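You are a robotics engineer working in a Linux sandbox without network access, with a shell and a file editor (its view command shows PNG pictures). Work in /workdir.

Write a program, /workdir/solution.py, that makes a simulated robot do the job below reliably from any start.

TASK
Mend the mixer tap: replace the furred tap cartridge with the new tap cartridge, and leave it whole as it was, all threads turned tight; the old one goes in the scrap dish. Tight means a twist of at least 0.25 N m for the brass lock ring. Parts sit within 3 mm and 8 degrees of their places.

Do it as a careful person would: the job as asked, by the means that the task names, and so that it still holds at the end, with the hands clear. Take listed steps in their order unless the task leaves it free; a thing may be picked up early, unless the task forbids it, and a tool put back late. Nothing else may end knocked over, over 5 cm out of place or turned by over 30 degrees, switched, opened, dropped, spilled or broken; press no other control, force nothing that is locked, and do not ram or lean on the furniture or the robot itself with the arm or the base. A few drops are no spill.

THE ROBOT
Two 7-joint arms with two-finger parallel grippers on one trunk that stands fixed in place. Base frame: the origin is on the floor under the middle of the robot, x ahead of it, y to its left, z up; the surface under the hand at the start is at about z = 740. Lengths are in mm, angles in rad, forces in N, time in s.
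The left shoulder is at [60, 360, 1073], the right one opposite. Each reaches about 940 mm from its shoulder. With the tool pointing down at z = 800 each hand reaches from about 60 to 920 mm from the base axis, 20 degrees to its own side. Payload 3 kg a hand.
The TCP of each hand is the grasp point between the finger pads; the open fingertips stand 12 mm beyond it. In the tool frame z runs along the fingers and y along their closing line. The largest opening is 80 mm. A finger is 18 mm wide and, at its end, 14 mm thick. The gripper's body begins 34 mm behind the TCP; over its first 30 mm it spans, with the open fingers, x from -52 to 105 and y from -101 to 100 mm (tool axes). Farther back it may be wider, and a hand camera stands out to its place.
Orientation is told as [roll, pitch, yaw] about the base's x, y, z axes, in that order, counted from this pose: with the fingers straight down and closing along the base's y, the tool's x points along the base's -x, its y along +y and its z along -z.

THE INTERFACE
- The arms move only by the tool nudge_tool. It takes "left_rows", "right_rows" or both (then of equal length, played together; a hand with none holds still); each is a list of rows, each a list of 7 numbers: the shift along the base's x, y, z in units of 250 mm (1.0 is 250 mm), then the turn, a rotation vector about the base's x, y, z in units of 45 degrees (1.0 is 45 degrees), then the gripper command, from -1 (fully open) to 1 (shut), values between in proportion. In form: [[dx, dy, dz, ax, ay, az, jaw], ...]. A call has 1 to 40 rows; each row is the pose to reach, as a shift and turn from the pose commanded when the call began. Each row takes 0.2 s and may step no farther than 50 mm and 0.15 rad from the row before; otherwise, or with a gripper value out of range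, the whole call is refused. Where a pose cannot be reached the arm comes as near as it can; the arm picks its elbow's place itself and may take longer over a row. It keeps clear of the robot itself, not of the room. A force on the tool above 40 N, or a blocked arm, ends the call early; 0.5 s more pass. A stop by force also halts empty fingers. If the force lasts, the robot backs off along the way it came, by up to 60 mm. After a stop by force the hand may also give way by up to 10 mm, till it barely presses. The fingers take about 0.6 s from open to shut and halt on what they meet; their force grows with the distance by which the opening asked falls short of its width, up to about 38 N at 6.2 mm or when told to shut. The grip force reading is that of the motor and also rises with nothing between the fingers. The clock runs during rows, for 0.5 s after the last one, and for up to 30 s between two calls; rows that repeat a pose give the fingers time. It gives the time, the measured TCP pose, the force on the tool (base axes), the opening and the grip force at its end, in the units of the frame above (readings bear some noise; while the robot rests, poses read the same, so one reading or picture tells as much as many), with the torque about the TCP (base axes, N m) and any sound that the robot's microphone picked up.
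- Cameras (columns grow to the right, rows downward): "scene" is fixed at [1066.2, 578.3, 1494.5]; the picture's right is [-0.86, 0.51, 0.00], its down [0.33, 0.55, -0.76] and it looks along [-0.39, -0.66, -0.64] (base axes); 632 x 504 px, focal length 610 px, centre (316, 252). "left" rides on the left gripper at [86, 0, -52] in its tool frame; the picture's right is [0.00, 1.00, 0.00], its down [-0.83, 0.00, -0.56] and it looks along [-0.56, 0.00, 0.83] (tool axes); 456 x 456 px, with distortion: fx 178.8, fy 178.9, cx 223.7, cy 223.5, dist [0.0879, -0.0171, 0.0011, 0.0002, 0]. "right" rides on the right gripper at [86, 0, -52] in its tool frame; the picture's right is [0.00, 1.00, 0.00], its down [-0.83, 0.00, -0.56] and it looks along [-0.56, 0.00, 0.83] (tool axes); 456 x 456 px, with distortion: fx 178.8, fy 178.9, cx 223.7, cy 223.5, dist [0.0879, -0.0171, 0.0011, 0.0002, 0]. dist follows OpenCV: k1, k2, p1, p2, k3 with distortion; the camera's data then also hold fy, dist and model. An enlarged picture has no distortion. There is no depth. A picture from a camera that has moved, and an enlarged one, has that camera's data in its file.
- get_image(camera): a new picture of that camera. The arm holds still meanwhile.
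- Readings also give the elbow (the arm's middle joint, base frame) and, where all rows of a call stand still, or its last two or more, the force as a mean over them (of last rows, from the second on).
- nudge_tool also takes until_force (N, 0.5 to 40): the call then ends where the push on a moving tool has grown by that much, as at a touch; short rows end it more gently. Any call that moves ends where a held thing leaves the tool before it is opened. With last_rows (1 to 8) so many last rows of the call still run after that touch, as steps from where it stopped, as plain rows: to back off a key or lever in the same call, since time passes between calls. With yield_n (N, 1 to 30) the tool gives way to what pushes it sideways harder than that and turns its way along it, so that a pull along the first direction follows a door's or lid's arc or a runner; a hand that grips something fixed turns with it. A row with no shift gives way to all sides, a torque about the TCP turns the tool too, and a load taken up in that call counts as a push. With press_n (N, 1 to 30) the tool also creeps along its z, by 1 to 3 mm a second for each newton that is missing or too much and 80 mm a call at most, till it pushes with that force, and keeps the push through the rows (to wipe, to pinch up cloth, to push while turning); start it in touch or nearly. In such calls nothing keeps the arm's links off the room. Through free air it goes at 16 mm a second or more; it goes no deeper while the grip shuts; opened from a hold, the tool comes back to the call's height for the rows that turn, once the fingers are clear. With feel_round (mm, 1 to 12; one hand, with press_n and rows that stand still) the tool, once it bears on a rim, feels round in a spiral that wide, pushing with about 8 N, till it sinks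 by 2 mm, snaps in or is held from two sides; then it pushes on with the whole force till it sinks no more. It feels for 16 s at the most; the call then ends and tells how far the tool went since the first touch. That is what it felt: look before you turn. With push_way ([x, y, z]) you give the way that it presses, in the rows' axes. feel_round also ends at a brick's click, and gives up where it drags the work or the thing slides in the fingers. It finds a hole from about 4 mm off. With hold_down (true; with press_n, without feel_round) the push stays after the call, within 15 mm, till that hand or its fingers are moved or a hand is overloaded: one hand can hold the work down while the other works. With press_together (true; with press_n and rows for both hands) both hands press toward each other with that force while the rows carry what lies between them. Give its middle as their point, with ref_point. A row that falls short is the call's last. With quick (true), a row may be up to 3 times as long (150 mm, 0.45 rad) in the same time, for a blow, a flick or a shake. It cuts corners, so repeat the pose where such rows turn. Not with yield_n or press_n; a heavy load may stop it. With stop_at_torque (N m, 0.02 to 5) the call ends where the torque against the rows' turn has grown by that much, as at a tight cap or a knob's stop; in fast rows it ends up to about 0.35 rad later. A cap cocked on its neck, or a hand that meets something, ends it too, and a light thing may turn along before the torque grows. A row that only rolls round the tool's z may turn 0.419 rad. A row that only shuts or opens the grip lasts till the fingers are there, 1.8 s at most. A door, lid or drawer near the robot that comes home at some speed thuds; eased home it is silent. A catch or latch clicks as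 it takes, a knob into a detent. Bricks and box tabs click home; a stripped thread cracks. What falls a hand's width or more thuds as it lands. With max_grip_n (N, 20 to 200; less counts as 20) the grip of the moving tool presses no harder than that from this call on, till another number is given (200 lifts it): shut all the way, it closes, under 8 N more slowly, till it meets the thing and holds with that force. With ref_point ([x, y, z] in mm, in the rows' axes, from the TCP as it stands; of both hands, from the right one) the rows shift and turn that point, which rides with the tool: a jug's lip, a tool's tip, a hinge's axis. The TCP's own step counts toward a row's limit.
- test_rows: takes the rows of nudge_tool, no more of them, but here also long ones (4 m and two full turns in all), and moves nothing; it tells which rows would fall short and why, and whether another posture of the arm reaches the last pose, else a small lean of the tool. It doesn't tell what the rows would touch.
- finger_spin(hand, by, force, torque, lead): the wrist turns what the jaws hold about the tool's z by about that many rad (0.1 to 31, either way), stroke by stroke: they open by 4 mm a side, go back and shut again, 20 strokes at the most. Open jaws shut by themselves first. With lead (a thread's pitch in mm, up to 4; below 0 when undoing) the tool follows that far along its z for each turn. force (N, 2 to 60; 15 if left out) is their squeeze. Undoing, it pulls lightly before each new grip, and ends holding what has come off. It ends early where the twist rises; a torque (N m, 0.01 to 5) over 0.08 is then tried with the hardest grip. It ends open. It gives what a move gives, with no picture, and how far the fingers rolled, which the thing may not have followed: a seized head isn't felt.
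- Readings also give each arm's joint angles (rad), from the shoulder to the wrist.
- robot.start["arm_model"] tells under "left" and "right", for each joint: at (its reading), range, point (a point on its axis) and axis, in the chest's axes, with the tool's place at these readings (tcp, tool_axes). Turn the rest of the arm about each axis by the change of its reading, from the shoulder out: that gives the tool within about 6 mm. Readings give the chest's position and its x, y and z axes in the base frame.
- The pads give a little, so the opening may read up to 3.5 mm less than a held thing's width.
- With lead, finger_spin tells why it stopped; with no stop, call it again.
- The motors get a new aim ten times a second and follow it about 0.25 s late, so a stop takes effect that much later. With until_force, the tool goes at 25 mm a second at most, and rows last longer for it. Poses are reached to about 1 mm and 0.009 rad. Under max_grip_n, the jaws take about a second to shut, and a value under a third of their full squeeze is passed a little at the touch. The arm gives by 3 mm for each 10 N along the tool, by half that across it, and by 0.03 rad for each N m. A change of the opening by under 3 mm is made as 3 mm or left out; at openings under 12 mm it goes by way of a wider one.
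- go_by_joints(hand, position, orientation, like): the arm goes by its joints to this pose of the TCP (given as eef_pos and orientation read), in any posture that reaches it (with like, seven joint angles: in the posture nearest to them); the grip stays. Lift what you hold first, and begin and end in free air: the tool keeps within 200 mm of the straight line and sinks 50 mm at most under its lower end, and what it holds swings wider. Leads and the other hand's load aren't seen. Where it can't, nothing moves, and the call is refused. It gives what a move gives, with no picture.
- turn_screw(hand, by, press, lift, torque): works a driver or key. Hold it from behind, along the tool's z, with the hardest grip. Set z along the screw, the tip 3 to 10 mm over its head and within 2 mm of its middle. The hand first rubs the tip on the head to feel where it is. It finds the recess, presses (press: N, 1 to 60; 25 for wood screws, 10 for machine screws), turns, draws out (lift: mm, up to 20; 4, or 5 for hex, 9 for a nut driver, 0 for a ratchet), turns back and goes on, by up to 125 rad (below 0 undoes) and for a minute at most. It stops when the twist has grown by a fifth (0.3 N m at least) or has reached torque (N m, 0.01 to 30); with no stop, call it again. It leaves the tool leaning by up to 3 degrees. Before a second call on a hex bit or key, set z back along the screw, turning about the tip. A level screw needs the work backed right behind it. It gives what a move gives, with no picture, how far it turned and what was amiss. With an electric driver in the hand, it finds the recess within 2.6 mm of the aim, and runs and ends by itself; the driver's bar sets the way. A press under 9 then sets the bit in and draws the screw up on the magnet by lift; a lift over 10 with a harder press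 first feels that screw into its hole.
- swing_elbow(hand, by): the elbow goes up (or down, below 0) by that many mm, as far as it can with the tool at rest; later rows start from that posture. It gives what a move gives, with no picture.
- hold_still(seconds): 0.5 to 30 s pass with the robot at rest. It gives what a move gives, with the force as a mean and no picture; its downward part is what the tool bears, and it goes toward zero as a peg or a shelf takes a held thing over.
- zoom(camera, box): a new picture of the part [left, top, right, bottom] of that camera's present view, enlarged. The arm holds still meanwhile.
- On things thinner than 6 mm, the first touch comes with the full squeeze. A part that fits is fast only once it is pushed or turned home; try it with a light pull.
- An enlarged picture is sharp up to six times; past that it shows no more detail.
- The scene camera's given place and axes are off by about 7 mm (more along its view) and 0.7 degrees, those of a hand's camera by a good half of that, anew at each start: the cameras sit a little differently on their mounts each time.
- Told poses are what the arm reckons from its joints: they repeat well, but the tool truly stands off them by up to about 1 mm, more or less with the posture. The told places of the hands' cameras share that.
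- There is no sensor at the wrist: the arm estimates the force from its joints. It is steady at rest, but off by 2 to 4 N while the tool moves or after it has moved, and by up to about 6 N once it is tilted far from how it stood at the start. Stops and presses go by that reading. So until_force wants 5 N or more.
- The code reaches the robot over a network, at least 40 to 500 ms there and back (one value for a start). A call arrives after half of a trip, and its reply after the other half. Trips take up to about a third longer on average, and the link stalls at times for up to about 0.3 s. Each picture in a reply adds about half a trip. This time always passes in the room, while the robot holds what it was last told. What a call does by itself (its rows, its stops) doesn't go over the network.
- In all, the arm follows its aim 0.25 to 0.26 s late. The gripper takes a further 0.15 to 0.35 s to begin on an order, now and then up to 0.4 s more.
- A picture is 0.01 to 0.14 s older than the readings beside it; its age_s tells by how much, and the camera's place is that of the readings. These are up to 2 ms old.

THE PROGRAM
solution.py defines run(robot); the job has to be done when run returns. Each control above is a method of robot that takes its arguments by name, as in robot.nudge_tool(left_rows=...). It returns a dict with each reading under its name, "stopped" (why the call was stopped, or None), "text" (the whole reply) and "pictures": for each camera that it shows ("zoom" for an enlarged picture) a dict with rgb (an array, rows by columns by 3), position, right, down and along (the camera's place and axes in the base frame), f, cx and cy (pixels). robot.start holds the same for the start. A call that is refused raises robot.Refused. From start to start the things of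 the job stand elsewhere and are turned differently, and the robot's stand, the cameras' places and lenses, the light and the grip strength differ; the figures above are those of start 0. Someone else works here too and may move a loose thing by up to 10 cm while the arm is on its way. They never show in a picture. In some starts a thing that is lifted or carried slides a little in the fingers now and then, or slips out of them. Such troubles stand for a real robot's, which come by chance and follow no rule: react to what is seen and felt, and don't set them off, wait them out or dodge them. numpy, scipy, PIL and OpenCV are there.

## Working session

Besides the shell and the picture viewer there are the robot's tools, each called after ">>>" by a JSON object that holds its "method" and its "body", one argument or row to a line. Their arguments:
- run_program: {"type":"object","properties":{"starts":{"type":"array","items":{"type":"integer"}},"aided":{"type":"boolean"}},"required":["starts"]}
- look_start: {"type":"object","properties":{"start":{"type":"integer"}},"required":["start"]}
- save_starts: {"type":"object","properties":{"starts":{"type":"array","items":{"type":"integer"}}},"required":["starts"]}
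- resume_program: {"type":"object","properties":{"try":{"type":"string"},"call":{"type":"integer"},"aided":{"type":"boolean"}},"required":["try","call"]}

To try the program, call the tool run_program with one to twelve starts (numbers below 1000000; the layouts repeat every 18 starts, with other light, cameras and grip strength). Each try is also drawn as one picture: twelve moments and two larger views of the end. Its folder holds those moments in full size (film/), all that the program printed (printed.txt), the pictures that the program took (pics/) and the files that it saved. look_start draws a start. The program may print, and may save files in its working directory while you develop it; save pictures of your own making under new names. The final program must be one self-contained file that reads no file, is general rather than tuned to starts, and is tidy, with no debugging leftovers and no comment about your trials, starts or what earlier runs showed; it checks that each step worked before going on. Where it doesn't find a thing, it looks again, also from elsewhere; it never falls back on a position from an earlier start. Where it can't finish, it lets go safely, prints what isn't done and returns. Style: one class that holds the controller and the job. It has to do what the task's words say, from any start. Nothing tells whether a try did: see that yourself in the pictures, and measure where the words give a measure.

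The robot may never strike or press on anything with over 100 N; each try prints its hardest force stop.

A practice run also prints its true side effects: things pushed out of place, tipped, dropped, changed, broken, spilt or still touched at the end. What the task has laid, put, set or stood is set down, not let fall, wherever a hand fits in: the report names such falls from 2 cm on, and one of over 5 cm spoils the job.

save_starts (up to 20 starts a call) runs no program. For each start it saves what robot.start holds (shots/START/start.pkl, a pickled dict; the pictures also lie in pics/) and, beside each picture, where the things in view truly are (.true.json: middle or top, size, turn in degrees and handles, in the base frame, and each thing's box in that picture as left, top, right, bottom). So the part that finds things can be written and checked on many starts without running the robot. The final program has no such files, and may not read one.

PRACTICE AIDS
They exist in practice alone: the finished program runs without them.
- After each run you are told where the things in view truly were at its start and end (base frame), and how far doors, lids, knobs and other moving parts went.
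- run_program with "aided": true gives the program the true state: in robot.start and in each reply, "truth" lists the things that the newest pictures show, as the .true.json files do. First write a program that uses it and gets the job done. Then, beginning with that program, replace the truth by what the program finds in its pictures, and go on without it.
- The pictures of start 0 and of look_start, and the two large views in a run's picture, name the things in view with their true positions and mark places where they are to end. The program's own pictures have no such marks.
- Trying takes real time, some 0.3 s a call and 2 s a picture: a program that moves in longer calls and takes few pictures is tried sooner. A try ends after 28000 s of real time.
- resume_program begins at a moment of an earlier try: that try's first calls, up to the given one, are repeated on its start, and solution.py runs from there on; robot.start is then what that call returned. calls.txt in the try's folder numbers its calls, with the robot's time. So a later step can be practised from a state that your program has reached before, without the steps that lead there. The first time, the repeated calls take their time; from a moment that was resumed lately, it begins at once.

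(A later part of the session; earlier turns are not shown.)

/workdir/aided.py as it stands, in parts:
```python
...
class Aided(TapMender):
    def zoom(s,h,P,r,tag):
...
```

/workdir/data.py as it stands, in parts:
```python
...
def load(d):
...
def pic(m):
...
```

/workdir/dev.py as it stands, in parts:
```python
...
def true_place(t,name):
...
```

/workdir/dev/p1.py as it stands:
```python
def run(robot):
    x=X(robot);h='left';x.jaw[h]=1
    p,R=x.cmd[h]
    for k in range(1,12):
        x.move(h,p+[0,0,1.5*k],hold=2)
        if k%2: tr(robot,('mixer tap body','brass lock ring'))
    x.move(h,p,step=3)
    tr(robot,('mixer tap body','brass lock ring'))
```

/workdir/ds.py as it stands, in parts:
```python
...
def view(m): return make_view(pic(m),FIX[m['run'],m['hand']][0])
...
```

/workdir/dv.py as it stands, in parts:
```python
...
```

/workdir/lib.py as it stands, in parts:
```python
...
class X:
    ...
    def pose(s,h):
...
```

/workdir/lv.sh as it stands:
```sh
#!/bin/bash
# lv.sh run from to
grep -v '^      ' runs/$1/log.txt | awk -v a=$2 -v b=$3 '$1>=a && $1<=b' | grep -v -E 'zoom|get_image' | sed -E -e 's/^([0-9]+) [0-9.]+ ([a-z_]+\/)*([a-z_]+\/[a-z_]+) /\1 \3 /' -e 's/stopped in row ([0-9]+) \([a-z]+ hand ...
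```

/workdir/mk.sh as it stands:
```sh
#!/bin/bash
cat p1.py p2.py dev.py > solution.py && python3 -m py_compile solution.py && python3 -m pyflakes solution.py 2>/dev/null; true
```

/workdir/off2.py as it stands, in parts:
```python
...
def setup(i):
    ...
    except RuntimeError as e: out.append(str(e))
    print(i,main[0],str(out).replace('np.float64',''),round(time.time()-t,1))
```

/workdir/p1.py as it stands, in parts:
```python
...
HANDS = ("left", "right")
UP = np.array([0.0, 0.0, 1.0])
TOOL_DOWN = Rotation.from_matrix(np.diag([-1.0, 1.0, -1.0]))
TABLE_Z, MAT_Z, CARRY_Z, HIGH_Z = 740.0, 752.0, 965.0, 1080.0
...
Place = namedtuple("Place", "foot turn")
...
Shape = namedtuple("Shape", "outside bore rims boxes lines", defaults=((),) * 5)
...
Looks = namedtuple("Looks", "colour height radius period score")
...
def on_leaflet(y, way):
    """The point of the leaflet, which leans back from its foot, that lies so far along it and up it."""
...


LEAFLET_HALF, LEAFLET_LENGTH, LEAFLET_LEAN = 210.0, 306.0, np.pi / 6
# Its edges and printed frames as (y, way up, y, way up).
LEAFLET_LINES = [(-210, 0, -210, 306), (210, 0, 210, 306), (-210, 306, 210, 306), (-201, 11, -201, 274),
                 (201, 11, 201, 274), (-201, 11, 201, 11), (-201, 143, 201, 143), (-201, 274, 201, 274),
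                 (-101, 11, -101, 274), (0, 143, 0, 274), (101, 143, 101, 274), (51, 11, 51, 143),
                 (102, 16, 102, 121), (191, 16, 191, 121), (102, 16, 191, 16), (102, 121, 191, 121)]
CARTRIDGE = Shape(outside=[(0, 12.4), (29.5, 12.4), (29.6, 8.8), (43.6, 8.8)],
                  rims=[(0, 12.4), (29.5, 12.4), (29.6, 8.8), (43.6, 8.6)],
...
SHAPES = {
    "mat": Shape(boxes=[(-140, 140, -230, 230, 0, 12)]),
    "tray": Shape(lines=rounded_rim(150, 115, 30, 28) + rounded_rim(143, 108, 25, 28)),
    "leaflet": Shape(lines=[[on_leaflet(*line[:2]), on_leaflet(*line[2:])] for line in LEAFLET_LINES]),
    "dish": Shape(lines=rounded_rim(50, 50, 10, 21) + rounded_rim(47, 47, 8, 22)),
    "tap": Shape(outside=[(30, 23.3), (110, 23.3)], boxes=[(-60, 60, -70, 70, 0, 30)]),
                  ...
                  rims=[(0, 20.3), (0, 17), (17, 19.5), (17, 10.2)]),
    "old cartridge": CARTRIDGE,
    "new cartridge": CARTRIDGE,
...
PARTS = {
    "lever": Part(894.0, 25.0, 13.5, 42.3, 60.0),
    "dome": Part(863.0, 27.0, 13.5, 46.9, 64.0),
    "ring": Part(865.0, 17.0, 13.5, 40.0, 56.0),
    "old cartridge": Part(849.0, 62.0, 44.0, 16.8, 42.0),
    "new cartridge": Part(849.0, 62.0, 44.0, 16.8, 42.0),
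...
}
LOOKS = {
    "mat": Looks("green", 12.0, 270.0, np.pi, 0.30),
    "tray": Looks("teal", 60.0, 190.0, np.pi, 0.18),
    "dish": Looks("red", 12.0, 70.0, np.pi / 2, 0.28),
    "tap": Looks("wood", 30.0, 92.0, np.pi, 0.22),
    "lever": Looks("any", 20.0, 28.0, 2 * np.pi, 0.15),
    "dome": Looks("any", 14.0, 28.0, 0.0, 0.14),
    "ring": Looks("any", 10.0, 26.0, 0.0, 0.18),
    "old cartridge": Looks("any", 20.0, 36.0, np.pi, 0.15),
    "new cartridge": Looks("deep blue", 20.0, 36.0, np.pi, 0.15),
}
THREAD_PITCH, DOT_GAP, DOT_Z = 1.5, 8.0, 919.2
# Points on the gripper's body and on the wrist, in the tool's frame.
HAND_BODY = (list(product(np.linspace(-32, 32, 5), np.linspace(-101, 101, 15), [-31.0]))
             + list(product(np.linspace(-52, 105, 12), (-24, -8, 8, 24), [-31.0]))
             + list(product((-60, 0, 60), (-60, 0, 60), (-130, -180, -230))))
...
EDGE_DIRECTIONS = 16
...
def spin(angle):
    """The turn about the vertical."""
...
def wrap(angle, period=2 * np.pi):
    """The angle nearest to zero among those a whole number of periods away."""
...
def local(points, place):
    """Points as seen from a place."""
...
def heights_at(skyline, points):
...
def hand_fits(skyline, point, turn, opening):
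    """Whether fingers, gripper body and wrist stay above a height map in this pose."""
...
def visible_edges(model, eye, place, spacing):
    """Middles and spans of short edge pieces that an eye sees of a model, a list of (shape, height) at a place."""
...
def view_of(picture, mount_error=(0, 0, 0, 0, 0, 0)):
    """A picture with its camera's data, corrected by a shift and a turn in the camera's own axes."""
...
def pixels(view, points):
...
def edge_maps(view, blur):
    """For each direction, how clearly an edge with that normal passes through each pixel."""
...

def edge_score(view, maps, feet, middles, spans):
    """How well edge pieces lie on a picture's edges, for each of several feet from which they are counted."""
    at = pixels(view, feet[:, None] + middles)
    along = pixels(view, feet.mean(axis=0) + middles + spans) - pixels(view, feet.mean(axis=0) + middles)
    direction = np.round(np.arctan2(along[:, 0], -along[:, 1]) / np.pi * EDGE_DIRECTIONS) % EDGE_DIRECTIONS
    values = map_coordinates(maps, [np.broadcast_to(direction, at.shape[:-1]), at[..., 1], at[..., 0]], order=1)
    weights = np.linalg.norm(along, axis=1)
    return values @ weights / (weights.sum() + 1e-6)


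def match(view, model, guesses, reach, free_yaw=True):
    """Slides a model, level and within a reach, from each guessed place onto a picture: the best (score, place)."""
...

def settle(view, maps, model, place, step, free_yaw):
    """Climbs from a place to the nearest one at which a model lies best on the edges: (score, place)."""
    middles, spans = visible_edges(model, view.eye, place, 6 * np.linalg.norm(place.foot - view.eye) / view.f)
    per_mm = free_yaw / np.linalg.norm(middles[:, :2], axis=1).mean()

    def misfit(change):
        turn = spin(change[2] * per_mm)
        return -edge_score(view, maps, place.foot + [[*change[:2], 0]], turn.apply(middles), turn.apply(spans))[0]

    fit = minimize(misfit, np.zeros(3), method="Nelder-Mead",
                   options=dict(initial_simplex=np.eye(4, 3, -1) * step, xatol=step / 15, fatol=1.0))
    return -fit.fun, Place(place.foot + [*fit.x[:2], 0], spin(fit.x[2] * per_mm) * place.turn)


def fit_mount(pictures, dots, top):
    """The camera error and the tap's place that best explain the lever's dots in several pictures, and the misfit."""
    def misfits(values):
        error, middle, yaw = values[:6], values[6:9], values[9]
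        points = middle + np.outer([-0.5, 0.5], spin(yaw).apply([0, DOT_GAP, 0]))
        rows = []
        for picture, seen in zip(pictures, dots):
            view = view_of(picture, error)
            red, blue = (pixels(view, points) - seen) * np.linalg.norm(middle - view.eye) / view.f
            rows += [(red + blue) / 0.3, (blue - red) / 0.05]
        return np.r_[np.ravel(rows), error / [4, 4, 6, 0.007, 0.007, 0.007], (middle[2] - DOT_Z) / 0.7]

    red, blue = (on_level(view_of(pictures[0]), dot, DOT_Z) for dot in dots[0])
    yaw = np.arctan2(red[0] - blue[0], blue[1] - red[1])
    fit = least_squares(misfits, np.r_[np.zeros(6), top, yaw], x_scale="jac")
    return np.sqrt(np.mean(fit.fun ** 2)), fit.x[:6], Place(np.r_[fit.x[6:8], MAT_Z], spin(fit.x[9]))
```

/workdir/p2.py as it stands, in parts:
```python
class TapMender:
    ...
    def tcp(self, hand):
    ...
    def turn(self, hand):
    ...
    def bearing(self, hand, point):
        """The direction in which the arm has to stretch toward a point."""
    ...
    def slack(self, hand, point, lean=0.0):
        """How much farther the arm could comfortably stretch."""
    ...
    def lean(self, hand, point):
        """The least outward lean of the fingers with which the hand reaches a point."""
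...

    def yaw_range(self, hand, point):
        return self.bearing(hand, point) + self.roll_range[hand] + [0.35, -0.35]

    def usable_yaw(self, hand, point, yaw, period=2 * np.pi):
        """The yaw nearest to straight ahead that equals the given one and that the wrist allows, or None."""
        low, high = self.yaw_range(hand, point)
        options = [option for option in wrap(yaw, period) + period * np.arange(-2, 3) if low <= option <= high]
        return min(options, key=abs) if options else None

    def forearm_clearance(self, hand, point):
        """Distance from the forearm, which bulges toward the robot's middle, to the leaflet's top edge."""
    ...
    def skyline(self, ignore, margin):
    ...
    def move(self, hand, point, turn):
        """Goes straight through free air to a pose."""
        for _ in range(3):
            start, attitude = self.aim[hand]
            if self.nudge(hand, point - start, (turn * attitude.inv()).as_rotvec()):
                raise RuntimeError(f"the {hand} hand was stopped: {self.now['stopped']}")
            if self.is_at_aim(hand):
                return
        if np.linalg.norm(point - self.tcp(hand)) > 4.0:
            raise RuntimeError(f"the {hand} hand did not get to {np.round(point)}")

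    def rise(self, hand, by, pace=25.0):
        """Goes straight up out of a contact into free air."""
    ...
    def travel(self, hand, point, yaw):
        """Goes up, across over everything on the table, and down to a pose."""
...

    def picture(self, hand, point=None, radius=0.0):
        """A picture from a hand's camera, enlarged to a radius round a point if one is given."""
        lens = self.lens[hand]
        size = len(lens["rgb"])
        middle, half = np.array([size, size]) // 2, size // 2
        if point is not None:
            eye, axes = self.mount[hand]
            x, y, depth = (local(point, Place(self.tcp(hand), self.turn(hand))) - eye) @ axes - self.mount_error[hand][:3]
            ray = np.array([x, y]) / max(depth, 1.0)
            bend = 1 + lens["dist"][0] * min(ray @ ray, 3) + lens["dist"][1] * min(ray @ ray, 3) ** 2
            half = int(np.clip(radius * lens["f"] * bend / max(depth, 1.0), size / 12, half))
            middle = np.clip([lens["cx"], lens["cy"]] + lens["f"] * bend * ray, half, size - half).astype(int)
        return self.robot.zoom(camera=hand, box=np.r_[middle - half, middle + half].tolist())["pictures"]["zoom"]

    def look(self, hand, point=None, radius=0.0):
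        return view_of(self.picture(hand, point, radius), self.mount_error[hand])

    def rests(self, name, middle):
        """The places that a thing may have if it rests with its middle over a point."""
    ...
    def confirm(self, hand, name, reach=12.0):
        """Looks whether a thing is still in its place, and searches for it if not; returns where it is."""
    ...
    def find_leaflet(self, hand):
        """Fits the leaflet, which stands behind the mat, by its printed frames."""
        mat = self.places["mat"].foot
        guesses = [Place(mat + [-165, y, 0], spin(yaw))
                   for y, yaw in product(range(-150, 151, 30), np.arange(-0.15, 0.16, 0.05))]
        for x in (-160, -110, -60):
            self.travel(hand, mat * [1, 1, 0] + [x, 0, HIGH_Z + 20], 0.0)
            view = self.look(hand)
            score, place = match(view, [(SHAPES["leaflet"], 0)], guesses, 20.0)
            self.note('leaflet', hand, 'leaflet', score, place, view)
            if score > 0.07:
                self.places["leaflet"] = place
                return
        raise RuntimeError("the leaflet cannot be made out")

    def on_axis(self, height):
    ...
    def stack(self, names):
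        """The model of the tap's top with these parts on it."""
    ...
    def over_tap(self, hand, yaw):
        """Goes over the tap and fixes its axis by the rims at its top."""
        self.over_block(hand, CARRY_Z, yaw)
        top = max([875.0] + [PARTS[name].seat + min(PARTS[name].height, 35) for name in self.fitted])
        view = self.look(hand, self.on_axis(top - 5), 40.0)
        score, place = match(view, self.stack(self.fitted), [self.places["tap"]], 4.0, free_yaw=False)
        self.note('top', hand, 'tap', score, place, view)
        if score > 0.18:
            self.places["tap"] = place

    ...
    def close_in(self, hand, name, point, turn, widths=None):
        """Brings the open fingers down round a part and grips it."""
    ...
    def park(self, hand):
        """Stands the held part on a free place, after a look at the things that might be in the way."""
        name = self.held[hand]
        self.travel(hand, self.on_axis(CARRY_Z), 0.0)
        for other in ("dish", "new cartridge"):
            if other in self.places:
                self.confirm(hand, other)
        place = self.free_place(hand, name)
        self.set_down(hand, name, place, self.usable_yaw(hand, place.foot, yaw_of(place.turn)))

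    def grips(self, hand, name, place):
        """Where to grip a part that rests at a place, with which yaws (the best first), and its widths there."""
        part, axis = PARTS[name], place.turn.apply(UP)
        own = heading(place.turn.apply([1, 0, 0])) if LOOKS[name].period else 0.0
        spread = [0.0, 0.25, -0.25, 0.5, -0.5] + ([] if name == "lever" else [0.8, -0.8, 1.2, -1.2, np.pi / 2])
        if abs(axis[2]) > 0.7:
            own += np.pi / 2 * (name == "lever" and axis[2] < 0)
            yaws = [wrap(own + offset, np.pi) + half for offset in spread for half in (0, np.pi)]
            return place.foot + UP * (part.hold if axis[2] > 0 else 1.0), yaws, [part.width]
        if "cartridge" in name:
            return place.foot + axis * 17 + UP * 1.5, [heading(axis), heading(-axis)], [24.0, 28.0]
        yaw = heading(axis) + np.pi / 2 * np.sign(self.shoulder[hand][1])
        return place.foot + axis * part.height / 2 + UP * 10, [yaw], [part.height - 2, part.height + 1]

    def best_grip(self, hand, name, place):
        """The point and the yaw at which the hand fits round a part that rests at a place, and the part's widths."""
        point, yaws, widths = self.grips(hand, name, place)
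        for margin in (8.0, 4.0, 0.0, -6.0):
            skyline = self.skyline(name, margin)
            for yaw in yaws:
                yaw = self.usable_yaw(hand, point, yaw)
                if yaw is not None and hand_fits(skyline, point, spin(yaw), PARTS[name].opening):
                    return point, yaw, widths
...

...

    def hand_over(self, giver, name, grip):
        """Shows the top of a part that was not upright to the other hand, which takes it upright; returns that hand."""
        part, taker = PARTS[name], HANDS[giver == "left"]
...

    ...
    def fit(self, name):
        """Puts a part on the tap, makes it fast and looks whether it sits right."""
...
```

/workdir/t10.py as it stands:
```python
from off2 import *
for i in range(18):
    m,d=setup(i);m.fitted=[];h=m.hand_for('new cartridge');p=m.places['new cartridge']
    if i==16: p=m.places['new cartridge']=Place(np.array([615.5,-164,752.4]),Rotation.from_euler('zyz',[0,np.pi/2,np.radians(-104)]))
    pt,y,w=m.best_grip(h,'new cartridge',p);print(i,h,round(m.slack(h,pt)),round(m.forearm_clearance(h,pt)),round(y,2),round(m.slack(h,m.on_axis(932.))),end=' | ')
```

```bash
cd /workdir; grep NOTE runs/022_start16/log.txt | grep -E "new cart|leaflet|tray" | cut -c1-150; cat > t11.py <<'E'
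from off2 import *
m,d=setup(16);m.fitted=[];name='new cartridge'
p=m.places[name]=Place(np.array([615.5,-164,752.4]),Rotation.from_euler('zyz',[0,np.pi/2,np.radians(-104)]))
point,yaws,w=m.grips('right',name,p);sk=m.skyline(name,0.)
fingers = [(x, side * (42 / 2 + y), 12.0) for x, side, y in product((-9, 9), (-1, 1), (0, 14))]
for y in yaws:
    P=point+(spin(y)*TOOL_DOWN).apply(fingers+HAND_BODY);bad=P[:,2]<=heights_at(sk,P);print(y,m.usable_yaw('right',point,y),np.c_[P[bad],heights_at(sk,P)[bad]].round()[:8])
print(m.forearm_clearance('right',point))
E
python3 t11.py;  python3 t8.py 'runs/022_start16' 'recognise new,leaflet,recognise old' 4 400
```

```text
21 NOTE leaflet leaflet 0.10 [540.6  48.8 740. ] yaw -2.9 up 1.0 err [2.2 1.8] 0.1
28 NOTE recognise new cartridge 0.26 [ 615.2 -164.1  752.4] yaw -104.7 up 0.0 err [ 7.2 29.9] -0.7
31 NOTE recognise tray 0.32 [ 577.  -378.9  740. ] yaw -0.2 up 1.0 err [-7.  -3.9] -0.2
54 NOTE recognise new cartridge 0.08 [ 598.2 -165.6  752.4] yaw -12.4 up 0.0 err [-9.8 28.4] -88.4
56 NOTE recognise new cartridge 0.18 [ 579.  -121.9  752.4] yaw -0.5 up 0.0 err [-29.   72.1] -76.5
74 NOTE recognise new cartridge 0.19 [ 578.1 -111.7  764.4] yaw -0.4 up 0.0 err [-29.9  82.3] -76.4
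115 NOTE recognise new cartridge 0.16 [ 613.8 -111.9  764.4] yaw 179.7 up 0.0 err [ 5.8 82.1] -76.3
146 NOTE recognise new cartridge 0.14 [ 597.7 -135.4  764.4] yaw 89.8 up 0.0 err [-10.3  58.6] 13.8
148 NOTE recognise new cartridge 0.24 [ 613.1 -163.8  752.4] yaw -101.9 up 0.0 err [ 5.1 30.2] 2.1
-1.8151424220741028 None []
1.3264502315156905 1.3264502315156905 [[ 613. -274.  785.  800.]
 [ 609. -288.  785.  800.]
 [ 594. -284.  785.  800.]
 [ 578. -280.  785.  800.]
 [ 563. -277.  785.  800.]]
76.10315264172407
```

View /workdir/tmp/a.png

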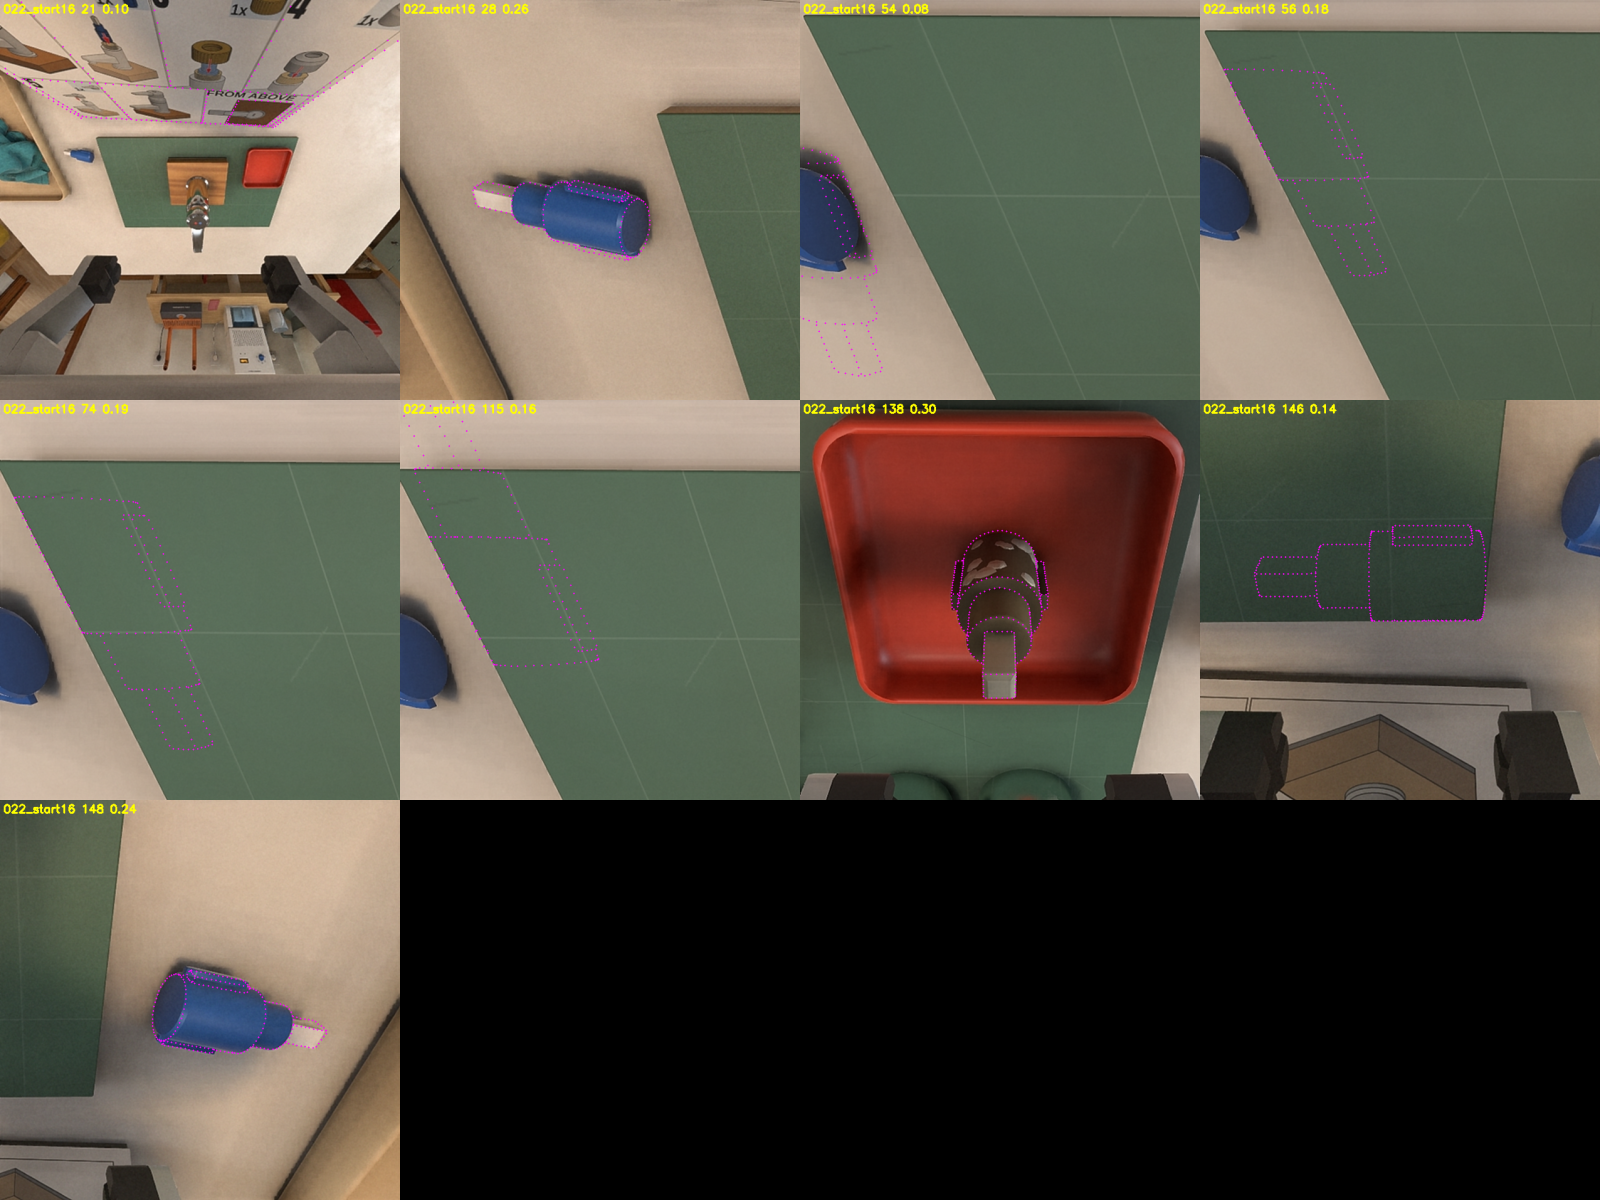

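```bash
cd /workdir && cat > t12.py <<'E'
from off2 import *
from data import load,pic
import glob
from multiprocessing import Pool
m,d=setup(0);print(m.roll_range)
def support(view,model,place):
    maps=edge_maps(view,1.2);mid,sp=visible_edges(model,view.eye,place,6*np.linalg.norm(place.foot-view.eye)/view.f)
    at=pixels(view,place.foot+mid);al=pixels(view,place.foot+mid+sp)-at
    dr=np.round(np.arctan2(al[:,0],-al[:,1])/np.pi*16)%16
    v=map_coordinates(maps,[dr,at[:,1],at[:,0]],order=1);w=np.linalg.norm(al,axis=1)
    return np.exp(np.log(v+0.03)@w/w.sum())-0.03,(np.sqrt(np.maximum(v,0))@w/w.sum())**2
J=[x for r in sorted(glob.glob('runs/02[12]_start*')) for x in load(r) if x['tag'] and x['tag'].startswith('recognise') and x['tag'][10:] in PARTS]
def job(x):
    v=view_of(pic(x),np.array(x['fix']));own=x['tag'][10:];p=np.array(x['place'][0]);out=[]
    g=740. if abs(p[2]-740)<1 or abs(p[2]-752.4)<.1 else 756. if own=='old cartridge' else 752.
    m.ground=lambda q:g
    mid=Place(p,Rotation.from_rotvec(x['place'][1]));mid=mid.foot+mid.turn.apply(UP*20)
    for name in ('lever','dome','ring','new cartridge'):
        model=[(SHAPES[name],0)];s,pl=match(v,model,m.rests(name,mid),12.,True)
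        a,b=support(v,model,pl);out.append(f"{'*' if name[-4:]==own[-4:] else ' '}{s*100:2.0f} {a*100:2.0f} {b*100:2.0f} {pl.turn.apply(UP)[2]:2.0f}")
    return f"{x['run'][2:]:10} {x['n']:3} {own[:5]:5} | "+' | '.join(out)
t=time.time()
for l in Pool(2).imap(job,J): print(l)
print(time.time()-t)
E
python3 t12.py
```

```text
{'left': array([-3.64774,  2.07694]), 'right': array([-2.07694,  3.64774])}
1_start0    27 new c |  12  5  6 -1 |  11  5  6  0 |  13  5  6  0 | *36 26 28  1
1_start0   137 new c |   9  3  3 -1 |  14  6  6  0 |  14  5  5  0 | *34 22 25  1
1_start0   164 ring  |  12  4  4 -1 |  11  3  3  0 | *41 32 35  1 |   9  3  3  0
1_start1    26 new c |  13  5  6 -1 |  12  4  5  0 |  16  5  7  0 | *31 19 22  1
1_start12   26 new c |  12  4  4  1 |  17  6  7  0 |  19  4  4  0 | *31 20 23  1
1_start12  141 new c |  10  3  4 -1 |  17  9 11  0 |  18  9 10  0 | *33 22 25  1
1_start12  164 ring  |   9  3  4 -1 |  11  4  5  1 | *39 27 31  1 |  10  3  3  0
1_start12  210 dome  |  19  9 11 -1 | *24 16 18  1 |  16  8 10  1 |  10  3  4  0
1_start12  235 lever | *29 17 20  1 |  11  4  5  0 |  15  7  8  1 |   8  3  3  0
1_start8    26 new c |  13  4  5 -1 |  16  6  7  0 |  16  5  6  0 | *38 25 28  1
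1_start8   132 new c |  10  4  4 -1 |  16  6  7  0 |  20  3  4  0 | *34 24 26  1
1_start8   136 new c |   9  4  4 -1 |  12  5  6  0 |  15  5  5  0 | *34 24 27  1
1_start8   140 new c |  10  4  4 -1 |  16  6  7  0 |  19  7  9  0 | *34 24 27  1
1_start8   144 new c |   8  3  3 -1 |  12  5  5  1 |  16  5  6  0 | *33 23 25  1
1_start8   171 ring  |  10  4  4 -1 |  12  5  6  0 | *48 37 39  1 |  10  4  4  0
1_start8   224 dome  |  18  9 11 -1 | *26 12 15  1 |  14  8  9  1 |  10  3  4  0
1_start8   247 lever | *36 24 27  1 |  13  5  6  0 |  21  8 10 -1 |   8  3  3  0
2_start1    26 new c |  14  6  7 -1 |  11  4  5  0 |  14  5  5  0 | *30 19 22  1
2_start1    52 new c |   7  3  2 -1 |  16  7  8  0 |  15  6  7  0 | *34 25 27  1
2_start1    70 new c |   8  3  3 -1 |  16  7  9  0 |  16  6  7  0 | *34 24 27  1
2_start1   111 new c |   7  3  2 -1 |  15  8  9  0 |  16  7  8  0 | *35 25 28  1
2_start1   134 old c |  10  4  4 -1 |  17  6  7  0 |  16  5  6  0 | *27 17 20  1
2_start1   141 new c |   9  4  4 -1 |  13  5  6  0 |  15  6  7  0 | *33 22 25  1
2_start1   171 ring  |  12  5  6 -1 |  14  4  4  0 | *47 35 38  1 |   8  3  3  0
2_start1   224 dome  |  14  7  8 -1 | *26 14 17  1 |  14  6  7 -1 |   8  4  4  0
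2_start1   247 lever | *24 14 17  1 |  13  5  5  0 |  17  7  9 -1 |   6  3  3  0
2_start16   28 new c |   9  4  4 -1 |  12  6  7  0 |  11  4  5  0 | *26 16 19  0
2_start16   54 new c |  12  3  3 -1 |   8  2  2  0 |   9  1  1  0 | *11  3  4  0
2_start16   56 new c |  10  3  4  1 |  11  4  4  0 |  12  4  4  0 | *18  6  8  0
2_start16   74 new c |  10  3  4  1 |  14  6  7  0 |  11  4  4  0 | *19  8 10  0
2_start16  115 new c |   9  3  3  1 |  10  3  3  0 |  11  4  4  0 | *19  7  9  0
2_start16  138 old c |  10  3  4 -1 |  18  5  6  0 |  22  9 11  0 | *30 20 22  1
2_start16  146 new c |   9  3  3  1 |  11  6  7  0 |  14  7  7  0 | *14  4  5  0
2_start16  148 new c |   8  4  4 -1 |  10  4  4  0 |  13  6  6  0 | *24 14 16  0
138.2616686820984
```

```bash
cd /workdir && python3 - <<'E'
s=open('p1.py').read()
def sub(a,b,new):
    global s
    i=s.index(a);j=s.index(b,i) if b else len(s)
    s=s[:i]+new+s[j:]
sub('def edge_score(','def settle(','''def edge_score(view, maps, feet, middles, spans, strict=False):
    """How well edge pieces lie on a picture's edges, for each of several feet from which they are counted.

    The strict score is a geometric mean, which stays low unless the pieces are borne out all round."""
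    at = pixels(view, feet[:, None] + middles)
    along = pixels(view, feet.mean(axis=0) + middles + spans) - pixels(view, feet.mean(axis=0) + middles)
    direction = np.round(np.arctan2(along[:, 0], -along[:, 1]) / np.pi * EDGE_DIRECTIONS) % EDGE_DIRECTIONS
    values = map_coordinates(maps, [np.broadcast_to(direction, at.shape[:-1]), at[..., 1], at[..., 0]], order=1)
    weights = np.linalg.norm(along, axis=1)
    weights /= weights.sum() + 1e-6
    return np.exp(np.log(values + 0.03) @ weights) - 0.03 if strict else values @ weights


def match(view, model, guesses, reach, free_yaw=True):
    """Slides a model, level and within a reach, from each guessed place onto a picture: the best (score, place)."""
    pixel = np.linalg.norm(guesses[0].foot - view.eye) / view.f
    step = max(reach / 18, 2.5 * pixel)
    coarse, fine = edge_maps(view, 0.6 * step / pixel), edge_maps(view, 1.0)
    line = step * np.arange(-int(reach / step), int(reach / step) + 1)
    grid = np.array(list(product(line, line, [0.0])))
    starts = []
    for guess in guesses:
        edges = visible_edges(model, view.eye, guess, 12 * pixel)
        scores = edge_score(view, coarse, guess.foot + grid, *edges, strict=True)
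        for _ in range(3):
            best = grid[scores.argmax()]
            starts.append((scores.max(), Place(guess.foot + best, guess.turn)))
            scores[np.linalg.norm(grid - best, axis=1) < 2.5 * step] = -1
    fits = [settle(view, fine, model, settle(view, coarse, model, start, step, free_yaw)[1], 1.5 * pixel, free_yaw)
            for _, start in sorted(starts, key=lambda start: -start[0])[:6]]
    return max(fits, key=lambda fit: fit[0])


''')
sub('def settle(','def fit_mount(','''def settle(view, maps, model, place, step, free_yaw):
    """Climbs from a place to the nearest one at which a model lies best on the edges: (strict score, place)."""
    middles, spans = visible_edges(model, view.eye, place, 6 * np.linalg.norm(place.foot - view.eye) / view.f)
    per_mm = free_yaw / np.linalg.norm(middles[:, :2], axis=1).mean()

    def score(change, strict=False):
        turn, foot = spin(change[2] * per_mm), place.foot + [[*change[:2], 0]]
        return edge_score(view, maps, foot, turn.apply(middles), turn.apply(spans), strict)[0]

    best = minimize(lambda change: -score(change), np.zeros(3), method="Nelder-Mead",
                    options=dict(initial_simplex=np.eye(4, 3, -1) * step, xatol=step / 15, fatol=1.0)).x
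    return score(best, strict=True), Place(place.foot + [*best[:2], 0], spin(best[2] * per_mm) * place.turn)


''')
open('p1.py','w').write(s)
E
cat > t13.py <<'E'
from off2 import *
from data import load,pic
import glob,collections
from multiprocessing import Pool
m,d=setup(0)
J=[x for r in sorted(glob.glob('runs/02[12]_start*')) for x in load(r) if x['tag'] and x['tag'].split()[0] in('recognise','block','top','leaflet','height')]
def job(x):
    v=view_of(pic(x),np.array(x['fix']));kind,name=x['tag'].split(' ',1)
    if kind=='height':
        t=x['T'].get('mixer tap body')
        if not t: return None
        c,y=true_place(t,'tap');tap=Place(np.r_[c[:2],752],spin(y));F=[n for n in x['fitted'] if n!=name];maps=edge_maps(v,1.5)
        fits=[(settle(v,maps,m.stack(F)+[(SHAPES[name],PARTS[name].seat-MAT_Z+l)],tap,1.,False)[0],l) for l in np.arange(-1.5,22,1.5)]
        return 'lift '+name,max(fits)[1]/100
    pl=Place(np.array(x['place'][0]),Rotation.from_rotvec(x['place'][1]))
    if kind=='top': return 'top '+str(len(x['fitted'])),match(v,m.stack(x['fitted']),[pl],4.,False)[0]
    return x['tag'],match(v,[(SHAPES[name],0)],[pl],6.)[0]
R=collections.defaultdict(list)
for r in Pool(2).imap(job,J):
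    if r: R[r[0]].append(round(r[1]*100,1 if 'lift' in r[0] else None))
for k,v in sorted(R.items()): print(k,sorted(v) if len(v)<25 else np.percentile(v,[0,5,10,25,50,100]))
E
python3 t13.py 2>&1 | sed 's/np.float64//g'
```

```text
block tap [13.  16.  17.1 25.  32.  37. ]
leaflet leaflet [2, 3, 3, 4, 4, 6]
lift dome [(0.0), (0.0), (1.5), (1.5), (1.5)]
lift lever [(0.0), (0.0), (0.0), (0.0), (0.0)]
lift new cartridge [(0.0), (0.0), (0.0), (0.0)]
lift old cartridge [(0.0), (0.0)]
lift ring [(-1.5), (0.0), (0.0), (0.0), (0.0)]
recognise dish [23, 23, 23, 23, 23, 28, 29, 30, 31, 33, 33, 34, 35, 36, 37, 37, 40, 42]
recognise dome [12, 15, 16]
recognise lever [19, 23, 25]
recognise mat [4, 5, 28, 31, 34, 36, 36, 37, 40, 42, 43, 44, 47, 47]
recognise new cartridge [3, 4, 5, 6, 8, 13, 16, 20, 20, 20, 23, 23, 24, 24, 25, 25, 25, 25, 26, 26, 26, 27]
recognise old cartridge [18, 21]
recognise ring [29, 33, 37, 40]
recognise tap [23, 28, 32, 33, 34, 37]
recognise tray [16, 16, 17, 19, 20, 26]
top 0 [26, 27, 28, 29]
top 1 [18, 19, 21, 21, 22, 23, 23, 23, 23, 24]
top 2 [19, 19, 20, 20, 21, 22, 22, 23, 23, 24]
top 3 [16, 16, 17, 18, 18, 18, 19, 19, 20, 20]
top 4 [12, 13, 13, 13, 14, 14, 15]
```

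```bash
cd /workdir && cat > t14.py <<'E'
from off2 import *
from data import load,pic
import glob
LOW=[(-210,0,-210,143),(210,0,210,143),(-210,0,210,0),(-201,11,-201,143),(201,11,201,143),(-201,11,201,11),(-201,143,201,143),(-101,11,-101,200),(0,143,0,200),(101,143,101,200),(51,11,51,143),(102,16,102,121),(191,16,191,121),(102,16,191,16),(102,121,191,121)]
V={'all':LEAFLET_LINES,'low':LOW,'low-':LOW[:2]+LOW[3:],'few':[LOW[i] for i in (0,1,6,7,8,9,10,11,12,13,14)]}
for r in sorted(glob.glob('runs/02[12]_start*')):
    L=load(r);x=[x for x in L if x['tag']=='leaflet leaflet'][0];v=view_of(pic(x),np.array(x['fix']))
    mat=np.array([x for x in L if x['tag']=='recognise mat' and x['score']>.3][-1]['place'][0]);c,y=true_place(x['T']['mixer tap leaflet'],'leaflet');out=[]
    for k,lines in V.items():
        model=[(Shape(lines=[[on_leaflet(*l[:2]),on_leaflet(*l[2:])] for l in lines]),0)]
        G=[Place(mat+[-165,y,0],spin(yaw)) for y in range(-150,151,30) for yaw in np.arange(-.15,.16,.05)]
        s,pl=match(v,model,G,20.);s2,p2=match(v,model,[g for g in G if abs(g.foot[1]-c[1])>45],20.)
        out.append(f'{k} {s*100:.1f}/{s2*100:.1f} {(pl.foot-c)[:2].round()}')
    print(r[5:],' | '.join(out))
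E
python3 t14.py
```

```text
021_start0 all 3.6/1.9 [3. 3.] | low 15.5/6.4 [1. 1.] | low- 17.7/6.5 [1. 1.] | few 21.4/6.3 [1. 1.]
021_start1 all 3.2/1.6 [2. 3.] | low 13.8/13.8 [1. 2.] | low- 15.6/5.8 [1. 2.] | few 19.7/5.8 [ 1. -2.]
021_start12 all 3.6/2.0 [3. 3.] | low 15.7/9.5 [2. 2.] | low- 17.1/6.6 [ 2. -2.] | few 20.2/6.6 [ 2. -1.]
021_start8 all 6.1/3.1 [2. 3.] | low 15.6/15.5 [1. 2.] | low- 17.1/17.0 [2. 2.] | few 18.3/6.9 [1. 1.]
022_start1 all 3.2/1.5 [1. 3.] | low 13.4/10.0 [0. 2.] | low- 15.4/6.1 [0. 2.] | few 20.0/6.0 [ 0. -2.]
022_start16 all 3.2/2.1 [2. 2.] | low 13.7/13.7 [1. 0.] | low- 16.2/16.2 [1. 0.] | few 21.1/6.3 [1. 0.]
```

```bash
cd /workdir && python3 - <<'E'
s=open('p1.py').read()
def sub(a,b,new):
    global s
    i=s.index(a);j=s.index(b,i) if b else len(s)
    s=s[:i]+new+s[j:]
def rep(a,b):
    global s
    assert a in s,a
    s=s.replace(a,b)
sub('# Its edges and printed','CARTRIDGE = ','''# Its side edges and the printed frames of its lower half as (y, way up, y, way up).
LEAFLET_LINES = [(-210, 0, -210, 143), (210, 0, 210, 143), (-201, 143, 201, 143), (-101, 11, -101, 200),
                 (0, 143, 0, 200), (101, 143, 101, 200), (51, 11, 51, 143), (102, 16, 102, 121),
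                 (191, 16, 191, 121), (102, 16, 191, 16), (102, 121, 191, 121)]
''')
sub('LOOKS = {','THREAD_PITCH','''LOOKS = {
    "mat": Looks("green", 12.0, 270.0, np.pi, 0.17),
    "tray": Looks("teal", 60.0, 190.0, np.pi, 0.10),
    "dish": Looks("red", 12.0, 70.0, np.pi / 2, 0.13),
    "tap": Looks("wood", 30.0, 92.0, np.pi, 0.11),
    "lever": Looks("any", 14.0, 28.0, 2 * np.pi, 0.115),
    "dome": Looks("any", 14.0, 28.0, 0.0, 0.10),
    "ring": Looks("any", 9.0, 26.0, 0.0, 0.15),
    "old cartridge": Looks("any", 22.0, 36.0, np.pi, 0.105),
    "new cartridge": Looks("deep blue", 22.0, 36.0, np.pi, 0.105),
}
''')
open('p1.py','w').write(s)
s=open('p2.py').read()
rep("if score > 0.07:","if score > 0.11:")
rep("if score > 0.18:","if score > 0.08:")
rep('''    def yaw_range(self, hand, point):
        return self.bearing(hand, point) + self.roll_range[hand] + [0.35, -0.35]
''','''    def yaw_range(self, hand, point, margin=0.35):
        return self.bearing(hand, point) + self.roll_range[hand] + [margin, -margin]
''')
rep("low, high = self.yaw_range(hand, point)\n        options","low, high = self.yaw_range(hand, point, 0.2)\n        options")
sub('    def picture(','    def look(','''    def sight(self, hand, point):
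        """The pixel at which a hand's camera shows a point, and the pixels per mm there."""
        lens, (eye, axes) = self.lens[hand], self.mount[hand]
        seen = (local(point, Place(self.tcp(hand), self.turn(hand))) - eye) @ axes - self.mount_error[hand][:3]
        depth = max(seen[2], 1.0)
        squared = min(seen[:2] @ seen[:2] / depth ** 2, 3.0)
        scale = lens["f"] * (1 + lens["dist"][0] * squared + lens["dist"][1] * squared ** 2) / depth
        return [lens["cx"], lens["cy"]] + scale * seen[:2], scale

    def is_in_sight(self, hand, point, radius):
        pixel, scale = self.sight(hand, point)
        half = len(self.lens[hand]["rgb"]) / 2
        return np.abs(pixel - half).max() + 1.5 * radius * scale < half

    def picture(self, hand, point=None, radius=0.0):
        """A picture from a hand's camera, enlarged to a radius round a point if one is given."""
        size = len(self.lens[hand]["rgb"])
        middle, half = np.array([size, size]) // 2, size // 2
        if point is not None:
            pixel, scale = self.sight(hand, point)
            half = int(np.clip(radius * scale, size / 12, half))
            middle = np.clip(pixel, half, size - half).astype(int)
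        return self.robot.zoom(camera=hand, box=np.r_[middle - half, middle + half].tolist())["pictures"]["zoom"]

''')
rep('''            if other in self.places:
                self.confirm(hand, other)
''','''            if other in self.places and self.is_in_sight(hand, self.places[other].foot, LOOKS[other].radius):
                self.confirm(hand, other)
''')
sub('    def best_grip(','    def hand_over(','''    def best_grip(self, hand, name):
        """The point and the yaw at which the hand fits round a part on the table, and the part's widths, or None."""
        point, yaws, widths = self.grips(hand, name, self.places[name])
        yaws = [yaw for yaw in (self.usable_yaw(hand, point, yaw) for yaw in yaws) if yaw is not None]
        for margin in (8.0, 4.0, 0.0, -6.0):
            skyline = self.skyline(name, margin)
            for yaw in yaws:
                if hand_fits(skyline, point, spin(yaw), PARTS[name].opening):
                    return point, yaw, widths
        return None

    def hand_for(self, name):
        """The hand that best reaches both a part on the table and the tap."""
        point = self.places[name].foot + UP * PARTS[name].hold

        def ease(hand):
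            short = 3 * min(self.slack(hand, point), 0) + min(self.slack(hand, self.on_axis(932.0)), 0)
            crowded = 10 * min(self.forearm_clearance(hand, point) - 55, 0)
            return short + crowded - 500 * (self.best_grip(hand, name) is None), self.slack(hand, point)

        return max(HANDS, key=ease)

    def pick_up(self, hand, name):
        """Lifts a part off the table, however it rests; returns its place in the frame of the hand."""
        self.opening[hand] = PARTS[name].opening
        for looks in range(5):
            grip = self.best_grip(hand, name)
            if grip is None:
                del self.places[name]
                raise RuntimeError(f"there is no room for the hand at the {name}")
            point, yaw, widths = grip
            is_close = looks > 0 and np.linalg.norm(point + UP * 58 - self.tcp(hand)) < 8.0
            self.travel(hand, point + UP * 58, yaw)
            if is_close:
                place = self.places.pop(name)
                self.close_in(hand, name, point, self.lean(hand, point + UP * 22) * spin(yaw), widths)
                frame = Place(self.tcp(hand), self.turn(hand))
                self.rise(hand, 40, pace=15.0)
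                return Place(local(place.foot, frame), frame.turn.inv() * place.turn)
            self.confirm(hand, name)
        raise RuntimeError(f"the {name} does not stay in its place")

''')
rep('''            yaws = [wrap(own + offset, np.pi) + half for offset in spread for half in (0, np.pi)]
''','''            now = self.yaw(hand)
            yaws = [now + wrap(own + offset - now, np.pi) + half for offset in spread for half in (0, np.pi)]
''')
rep('''        """Goes straight through free air to a pose."""
        for _ in range(3):
            start, attitude = self.aim[hand]
''','''        """Goes straight through free air to a pose."""
        for _ in range(3):
            start, attitude = self.aim[hand]
''')
open('p2.py','w').write(s)
E
./mk.sh; python3 t10.py | tr '|' '\n' | tail -3
```

```text
Traceback (most recent call last):
  File "/workdir/t10.py", line 5, in <module>
    pt,y,w=m.best_grip(h,'new cartridge',p);print(i,h,round(m.slack(h,pt)),round(m.forearm_clearance(h,pt)),round(y,2),round(m.slack(h,m.on_axis(932.))),end=' | ')
           ~~~~~~~~~~~^^^^^^^^^^^^^^^^^^^^^
TypeError: TapMender.best_grip() takes 3 positional arguments but 4 were given
```

>>> {"method": "run_program", "body": {
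  "starts": [16],
  "aided": true
}}

```text
start 16: the program ran to its end; ended at 521 s after 304 calls; force stops 0; side effects: none; picture: runs/023_start16/film.png
truly, at the start (base frame, mm): new tap cartridge middle [608.0, -194.0, 752.0], turned 166.0 degrees; chrome dome middle [674.0, 90.0, 877.0], turned 90.0 degrees; tap lever middle [701.0, 90.0, 910.0], turned 90.0 degrees; mixer scrap top [639.0, 255.0, 756.0], turned 90.0 degrees; mixer tap leaflet middle [442.0, 52.0, 873.0], turned 87.0 degrees; scrap dish middle [639.0, 255.0, 763.0], turned 90.0 degrees; teal t-shirt middle [593.0, -378.0, 776.0], its own corners (two of the hem, then the upper outer ends) [[589.0, -299.0, 745.0], [597.0, -371.0, 745.0], [495.0, -427.0, 745.0], [670.0, -323.0, 745.0]], the middle of its top edge [570.0, -462.0, 749.0], 21% lying open; mixer tap body middle [702.0, 90.0, 813.0], turned 90.0 degrees
truly, at the end (base frame, mm): new tap cartridge middle [674.0, 90.0, 880.0], turned 89.0 degrees; chrome dome middle [674.0, 90.0, 877.0], turned 111.0 degrees; tap lever middle [701.0, 89.0, 910.0], turned 88.0 degrees; furred tap cartridge middle [640.0, 255.0, 787.0], turned 90.0 degrees; mixer scrap top [639.0, 255.0, 756.0], turned 90.0 degrees; teal t-shirt middle [593.0, -378.0, 776.0], its own corners (two of the hem, then the upper outer ends) [[589.0, -299.0, 745.0], [597.0, -371.0, 745.0], [495.0, -427.0, 745.0], [670.0, -323.0, 745.0]], the middle of its top edge [570.0, -462.0, 749.0], 21% lying open; ironing tray middle [584.0, -375.0, 755.0], turned 180.0 degrees; scrap dish middle [639.0, 255.0, 763.0], turned 90.0 degrees
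turned 19.23 twist 0.66 | dome pressed 1.0 True | lever pressed 1.4 True | The tap is mended.
time 521.1 calls 304
```

```bash
cd /workdir; ./lv.sh 023_start16 138 178 190 | grep -E "hand_over|NOTE|grip|let_go|go/move" | sed -E 's/ Tz [-0-9.]+//; s/ g [0-9.]+//' | cut -c1-175
```

```text
138 go/move l 1 [0.8,-0.4,0.0] 0.02  -> [611.1,-182.2,812.1] [0.0,0.0,-1.813] F [-0.8,0.2,-0.4] w 40.4 el 1151.0 
141 grip/jaws l 1 [0.0,0.0,0.0] 0.0  -> [610.7,-181.5,753.8] [0.002,0.0,-1.813] F [-1.3,0.1,-1.7] w 28.4 el 1113.0 
143 go/move l 5 [-0.6,0.1,171.1] -0.0  -> [610.1,-181.0,964.3] [0.0,0.0,-1.813] F [0.2,0.3,-2.1] w 28.4 el 1213.2 
144 go/move l 3 [-5.4,5.3,115.0] 0.0  -> [605.6,-175.9,1080.3] [0.009,-0.005,-1.812] F [-0.7,-1.5,-1.6] w 28.4 el 1229.0 
145 go/move l 8 [-85.3,276.1,100.0] 0.24  -> [520.2,99.4,1179.2] [-0.002,-0.005,-1.571] F [0.5,0.5,-2.0] w 28.4 el 1396.1 
146 hand_over/move l 3 [0.0,-100.0,0.0] 0.0  -> [519.9,-1.1,1180.0] [-0.002,-0.003,-1.571] F [-1.4,0.8,-1.4] w 28.4 el 1382.1 
147 go/move r 12 [60.6,190.1,68.7] 1.57  -> [520.2,-277.0,1178.5] [-0.002,-0.002,1.578] F [-1.4,-1.4,0.9] w 42.0 el 1399.3 
148 hand_over/move r 12 [0.0,180.0,0.0] 0.0  -> [520.3,-97.6,1178.7] [-2.593,-1.571,-2.12] F [-0.5,-4.4,-0.5] w 42.0 el 1396.2 
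149 fetch/hand_over r 14 [-0.0,70.0,-0.0] 0.0  -> [519.8,-27.3,1178.8] [0.164,-1.571,1.41] F [-0.4,-4.6,0.0] w 42.0 el 1395.2 
150 grip/jaws r 1 [0.0,0.0,0.0] 0.0  -> [520.3,-27.3,1178.8] [0.318,-1.571,1.257] F [0.4,-4.0,0.0] w 16.8 el 1395.2 
151 let_go/jaws l 1 [0.0,0.0,0.0] 0.0  -> [519.8,0.1,1179.7] [-0.003,0.0,-1.571] F [-0.1,0.8,-0.5] w 44.4 el 1383.1 
152 hand_over/move r 3 [0.0,-100.0,0.0] 0.0  -> [520.2,-127.7,1178.3] [0.639,-1.571,0.934] F [-0.5,-3.4,-0.8] w 16.8 el 1396.2 
153 hand_over/move r 12 [0.0,-150.0,0.0] 0.0  -> [521.0,-277.9,1179.2] [0.0,0.002,1.569] F [-0.9,0.8,0.4] w 16.8 el 1398.8 
154 hand_over/move l 5 [0.0,200.0,0.0] 0.0  -> [519.8,199.9,1179.6] [-0.002,-0.002,-1.573] F [-0.4,1.1,0.2] w 44.4 el 1398.9 
155 go/move l 12 [-60.1,268.0,-70.0] 1.57  -> [459.6,468.4,1109.5] [-0.002,0.002,0.0] F [-1.2,0.2,0.1] w 44.4 el 1394.0 
156 go/move r 12 [153.1,367.0,-98.7] -1.57  -> [673.4,89.4,1079.9] [-0.002,-0.002,0.004] F [0.4,1.1,1.4] w 16.8 el 1235.9 
157 go/move r 3 [0.0,-0.0,-115.0] 0.0  -> [673.3,88.9,964.9] [-0.002,-0.002,0.004] F [-0.6,-1.4,0.5] w 16.8 el 1234.0 
158 NOTE recognise dish 0.31 [638.8 253.9 752. ] yaw -0.2 up 1.0 err [-0.2 -1.1] -0.2
159 go/move r 12 [18.0,-108.0,0.0] 1.57  -> [690.6,-18.1,965.0] [-0.002,0.0,1.574] F [-0.5,1.1,-0.4] w 16.8 el 1280.0 
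160 go/move r 4 [0.0,0.0,-134.0] 0.0  -> [691.6,-18.3,830.9] [-0.003,0.0,1.573] F [0.1,0.2,0.2] w 16.8 el 1228.1 
162 let_go/jaws r 1 [0.0,0.0,0.0] 0.0  -> [691.4,-18.3,795.5] [-0.002,0.002,1.573] F [-1.2,0.2,1.6] w 39.8 el 1210.0 
164 go/move r 1 [-0.2,0.6,-1.6] 0.0  -> [690.8,-18.2,854.2] [-0.002,0.002,1.572] F [0.2,0.3,-0.1] w 42.8 el 1240.1 
165 NOTE recognise new cartridge 0.20 [691.1 -19.  752. ] yaw 81.2 up 1.0 err [-0.9 -0. ] 0.2
166 go/move r 2 [-0.3,-0.7,0.0] -0.15  -> [690.4,-18.6,853.8] [-0.002,0.002,1.421] F [-0.8,-0.2,-0.3] w 42.8 el 1241.0 
169 grip/jaws r 1 [0.0,0.0,0.0] 0.0  -> [690.4,-18.7,796.3] [-0.002,0.002,1.422] F [0.6,-0.6,1.0] w 16.7 el 1211.0 
171 go/move r 4 [0.1,0.2,129.0] 0.01  -> [690.9,-18.9,964.5] [0.0,0.002,1.422] F [-0.5,0.0,-2.0] w 16.7 el 1280.3 
172 go/move r 11 [-17.6,107.9,0.0] -1.43  -> [673.8,88.9,965.3] [-0.002,0.004,0.0] F [0.6,0.0,-0.2] w 16.7 el 1232.1 
173 NOTE block tap 0.33 [673.5  89.8 752. ] yaw -0.4 up 1.0 err [-0.1 -0.2] -0.4
174 NOTE top tap 0.27 [672.   89.8 752. ] yaw -0.4 up 1.0 err [-1.6 -0.2] -0.4
175 NOTE hand new cartridge 0.18 slide 0.5 tilt 0.0 true 0.3 tilt 1
```

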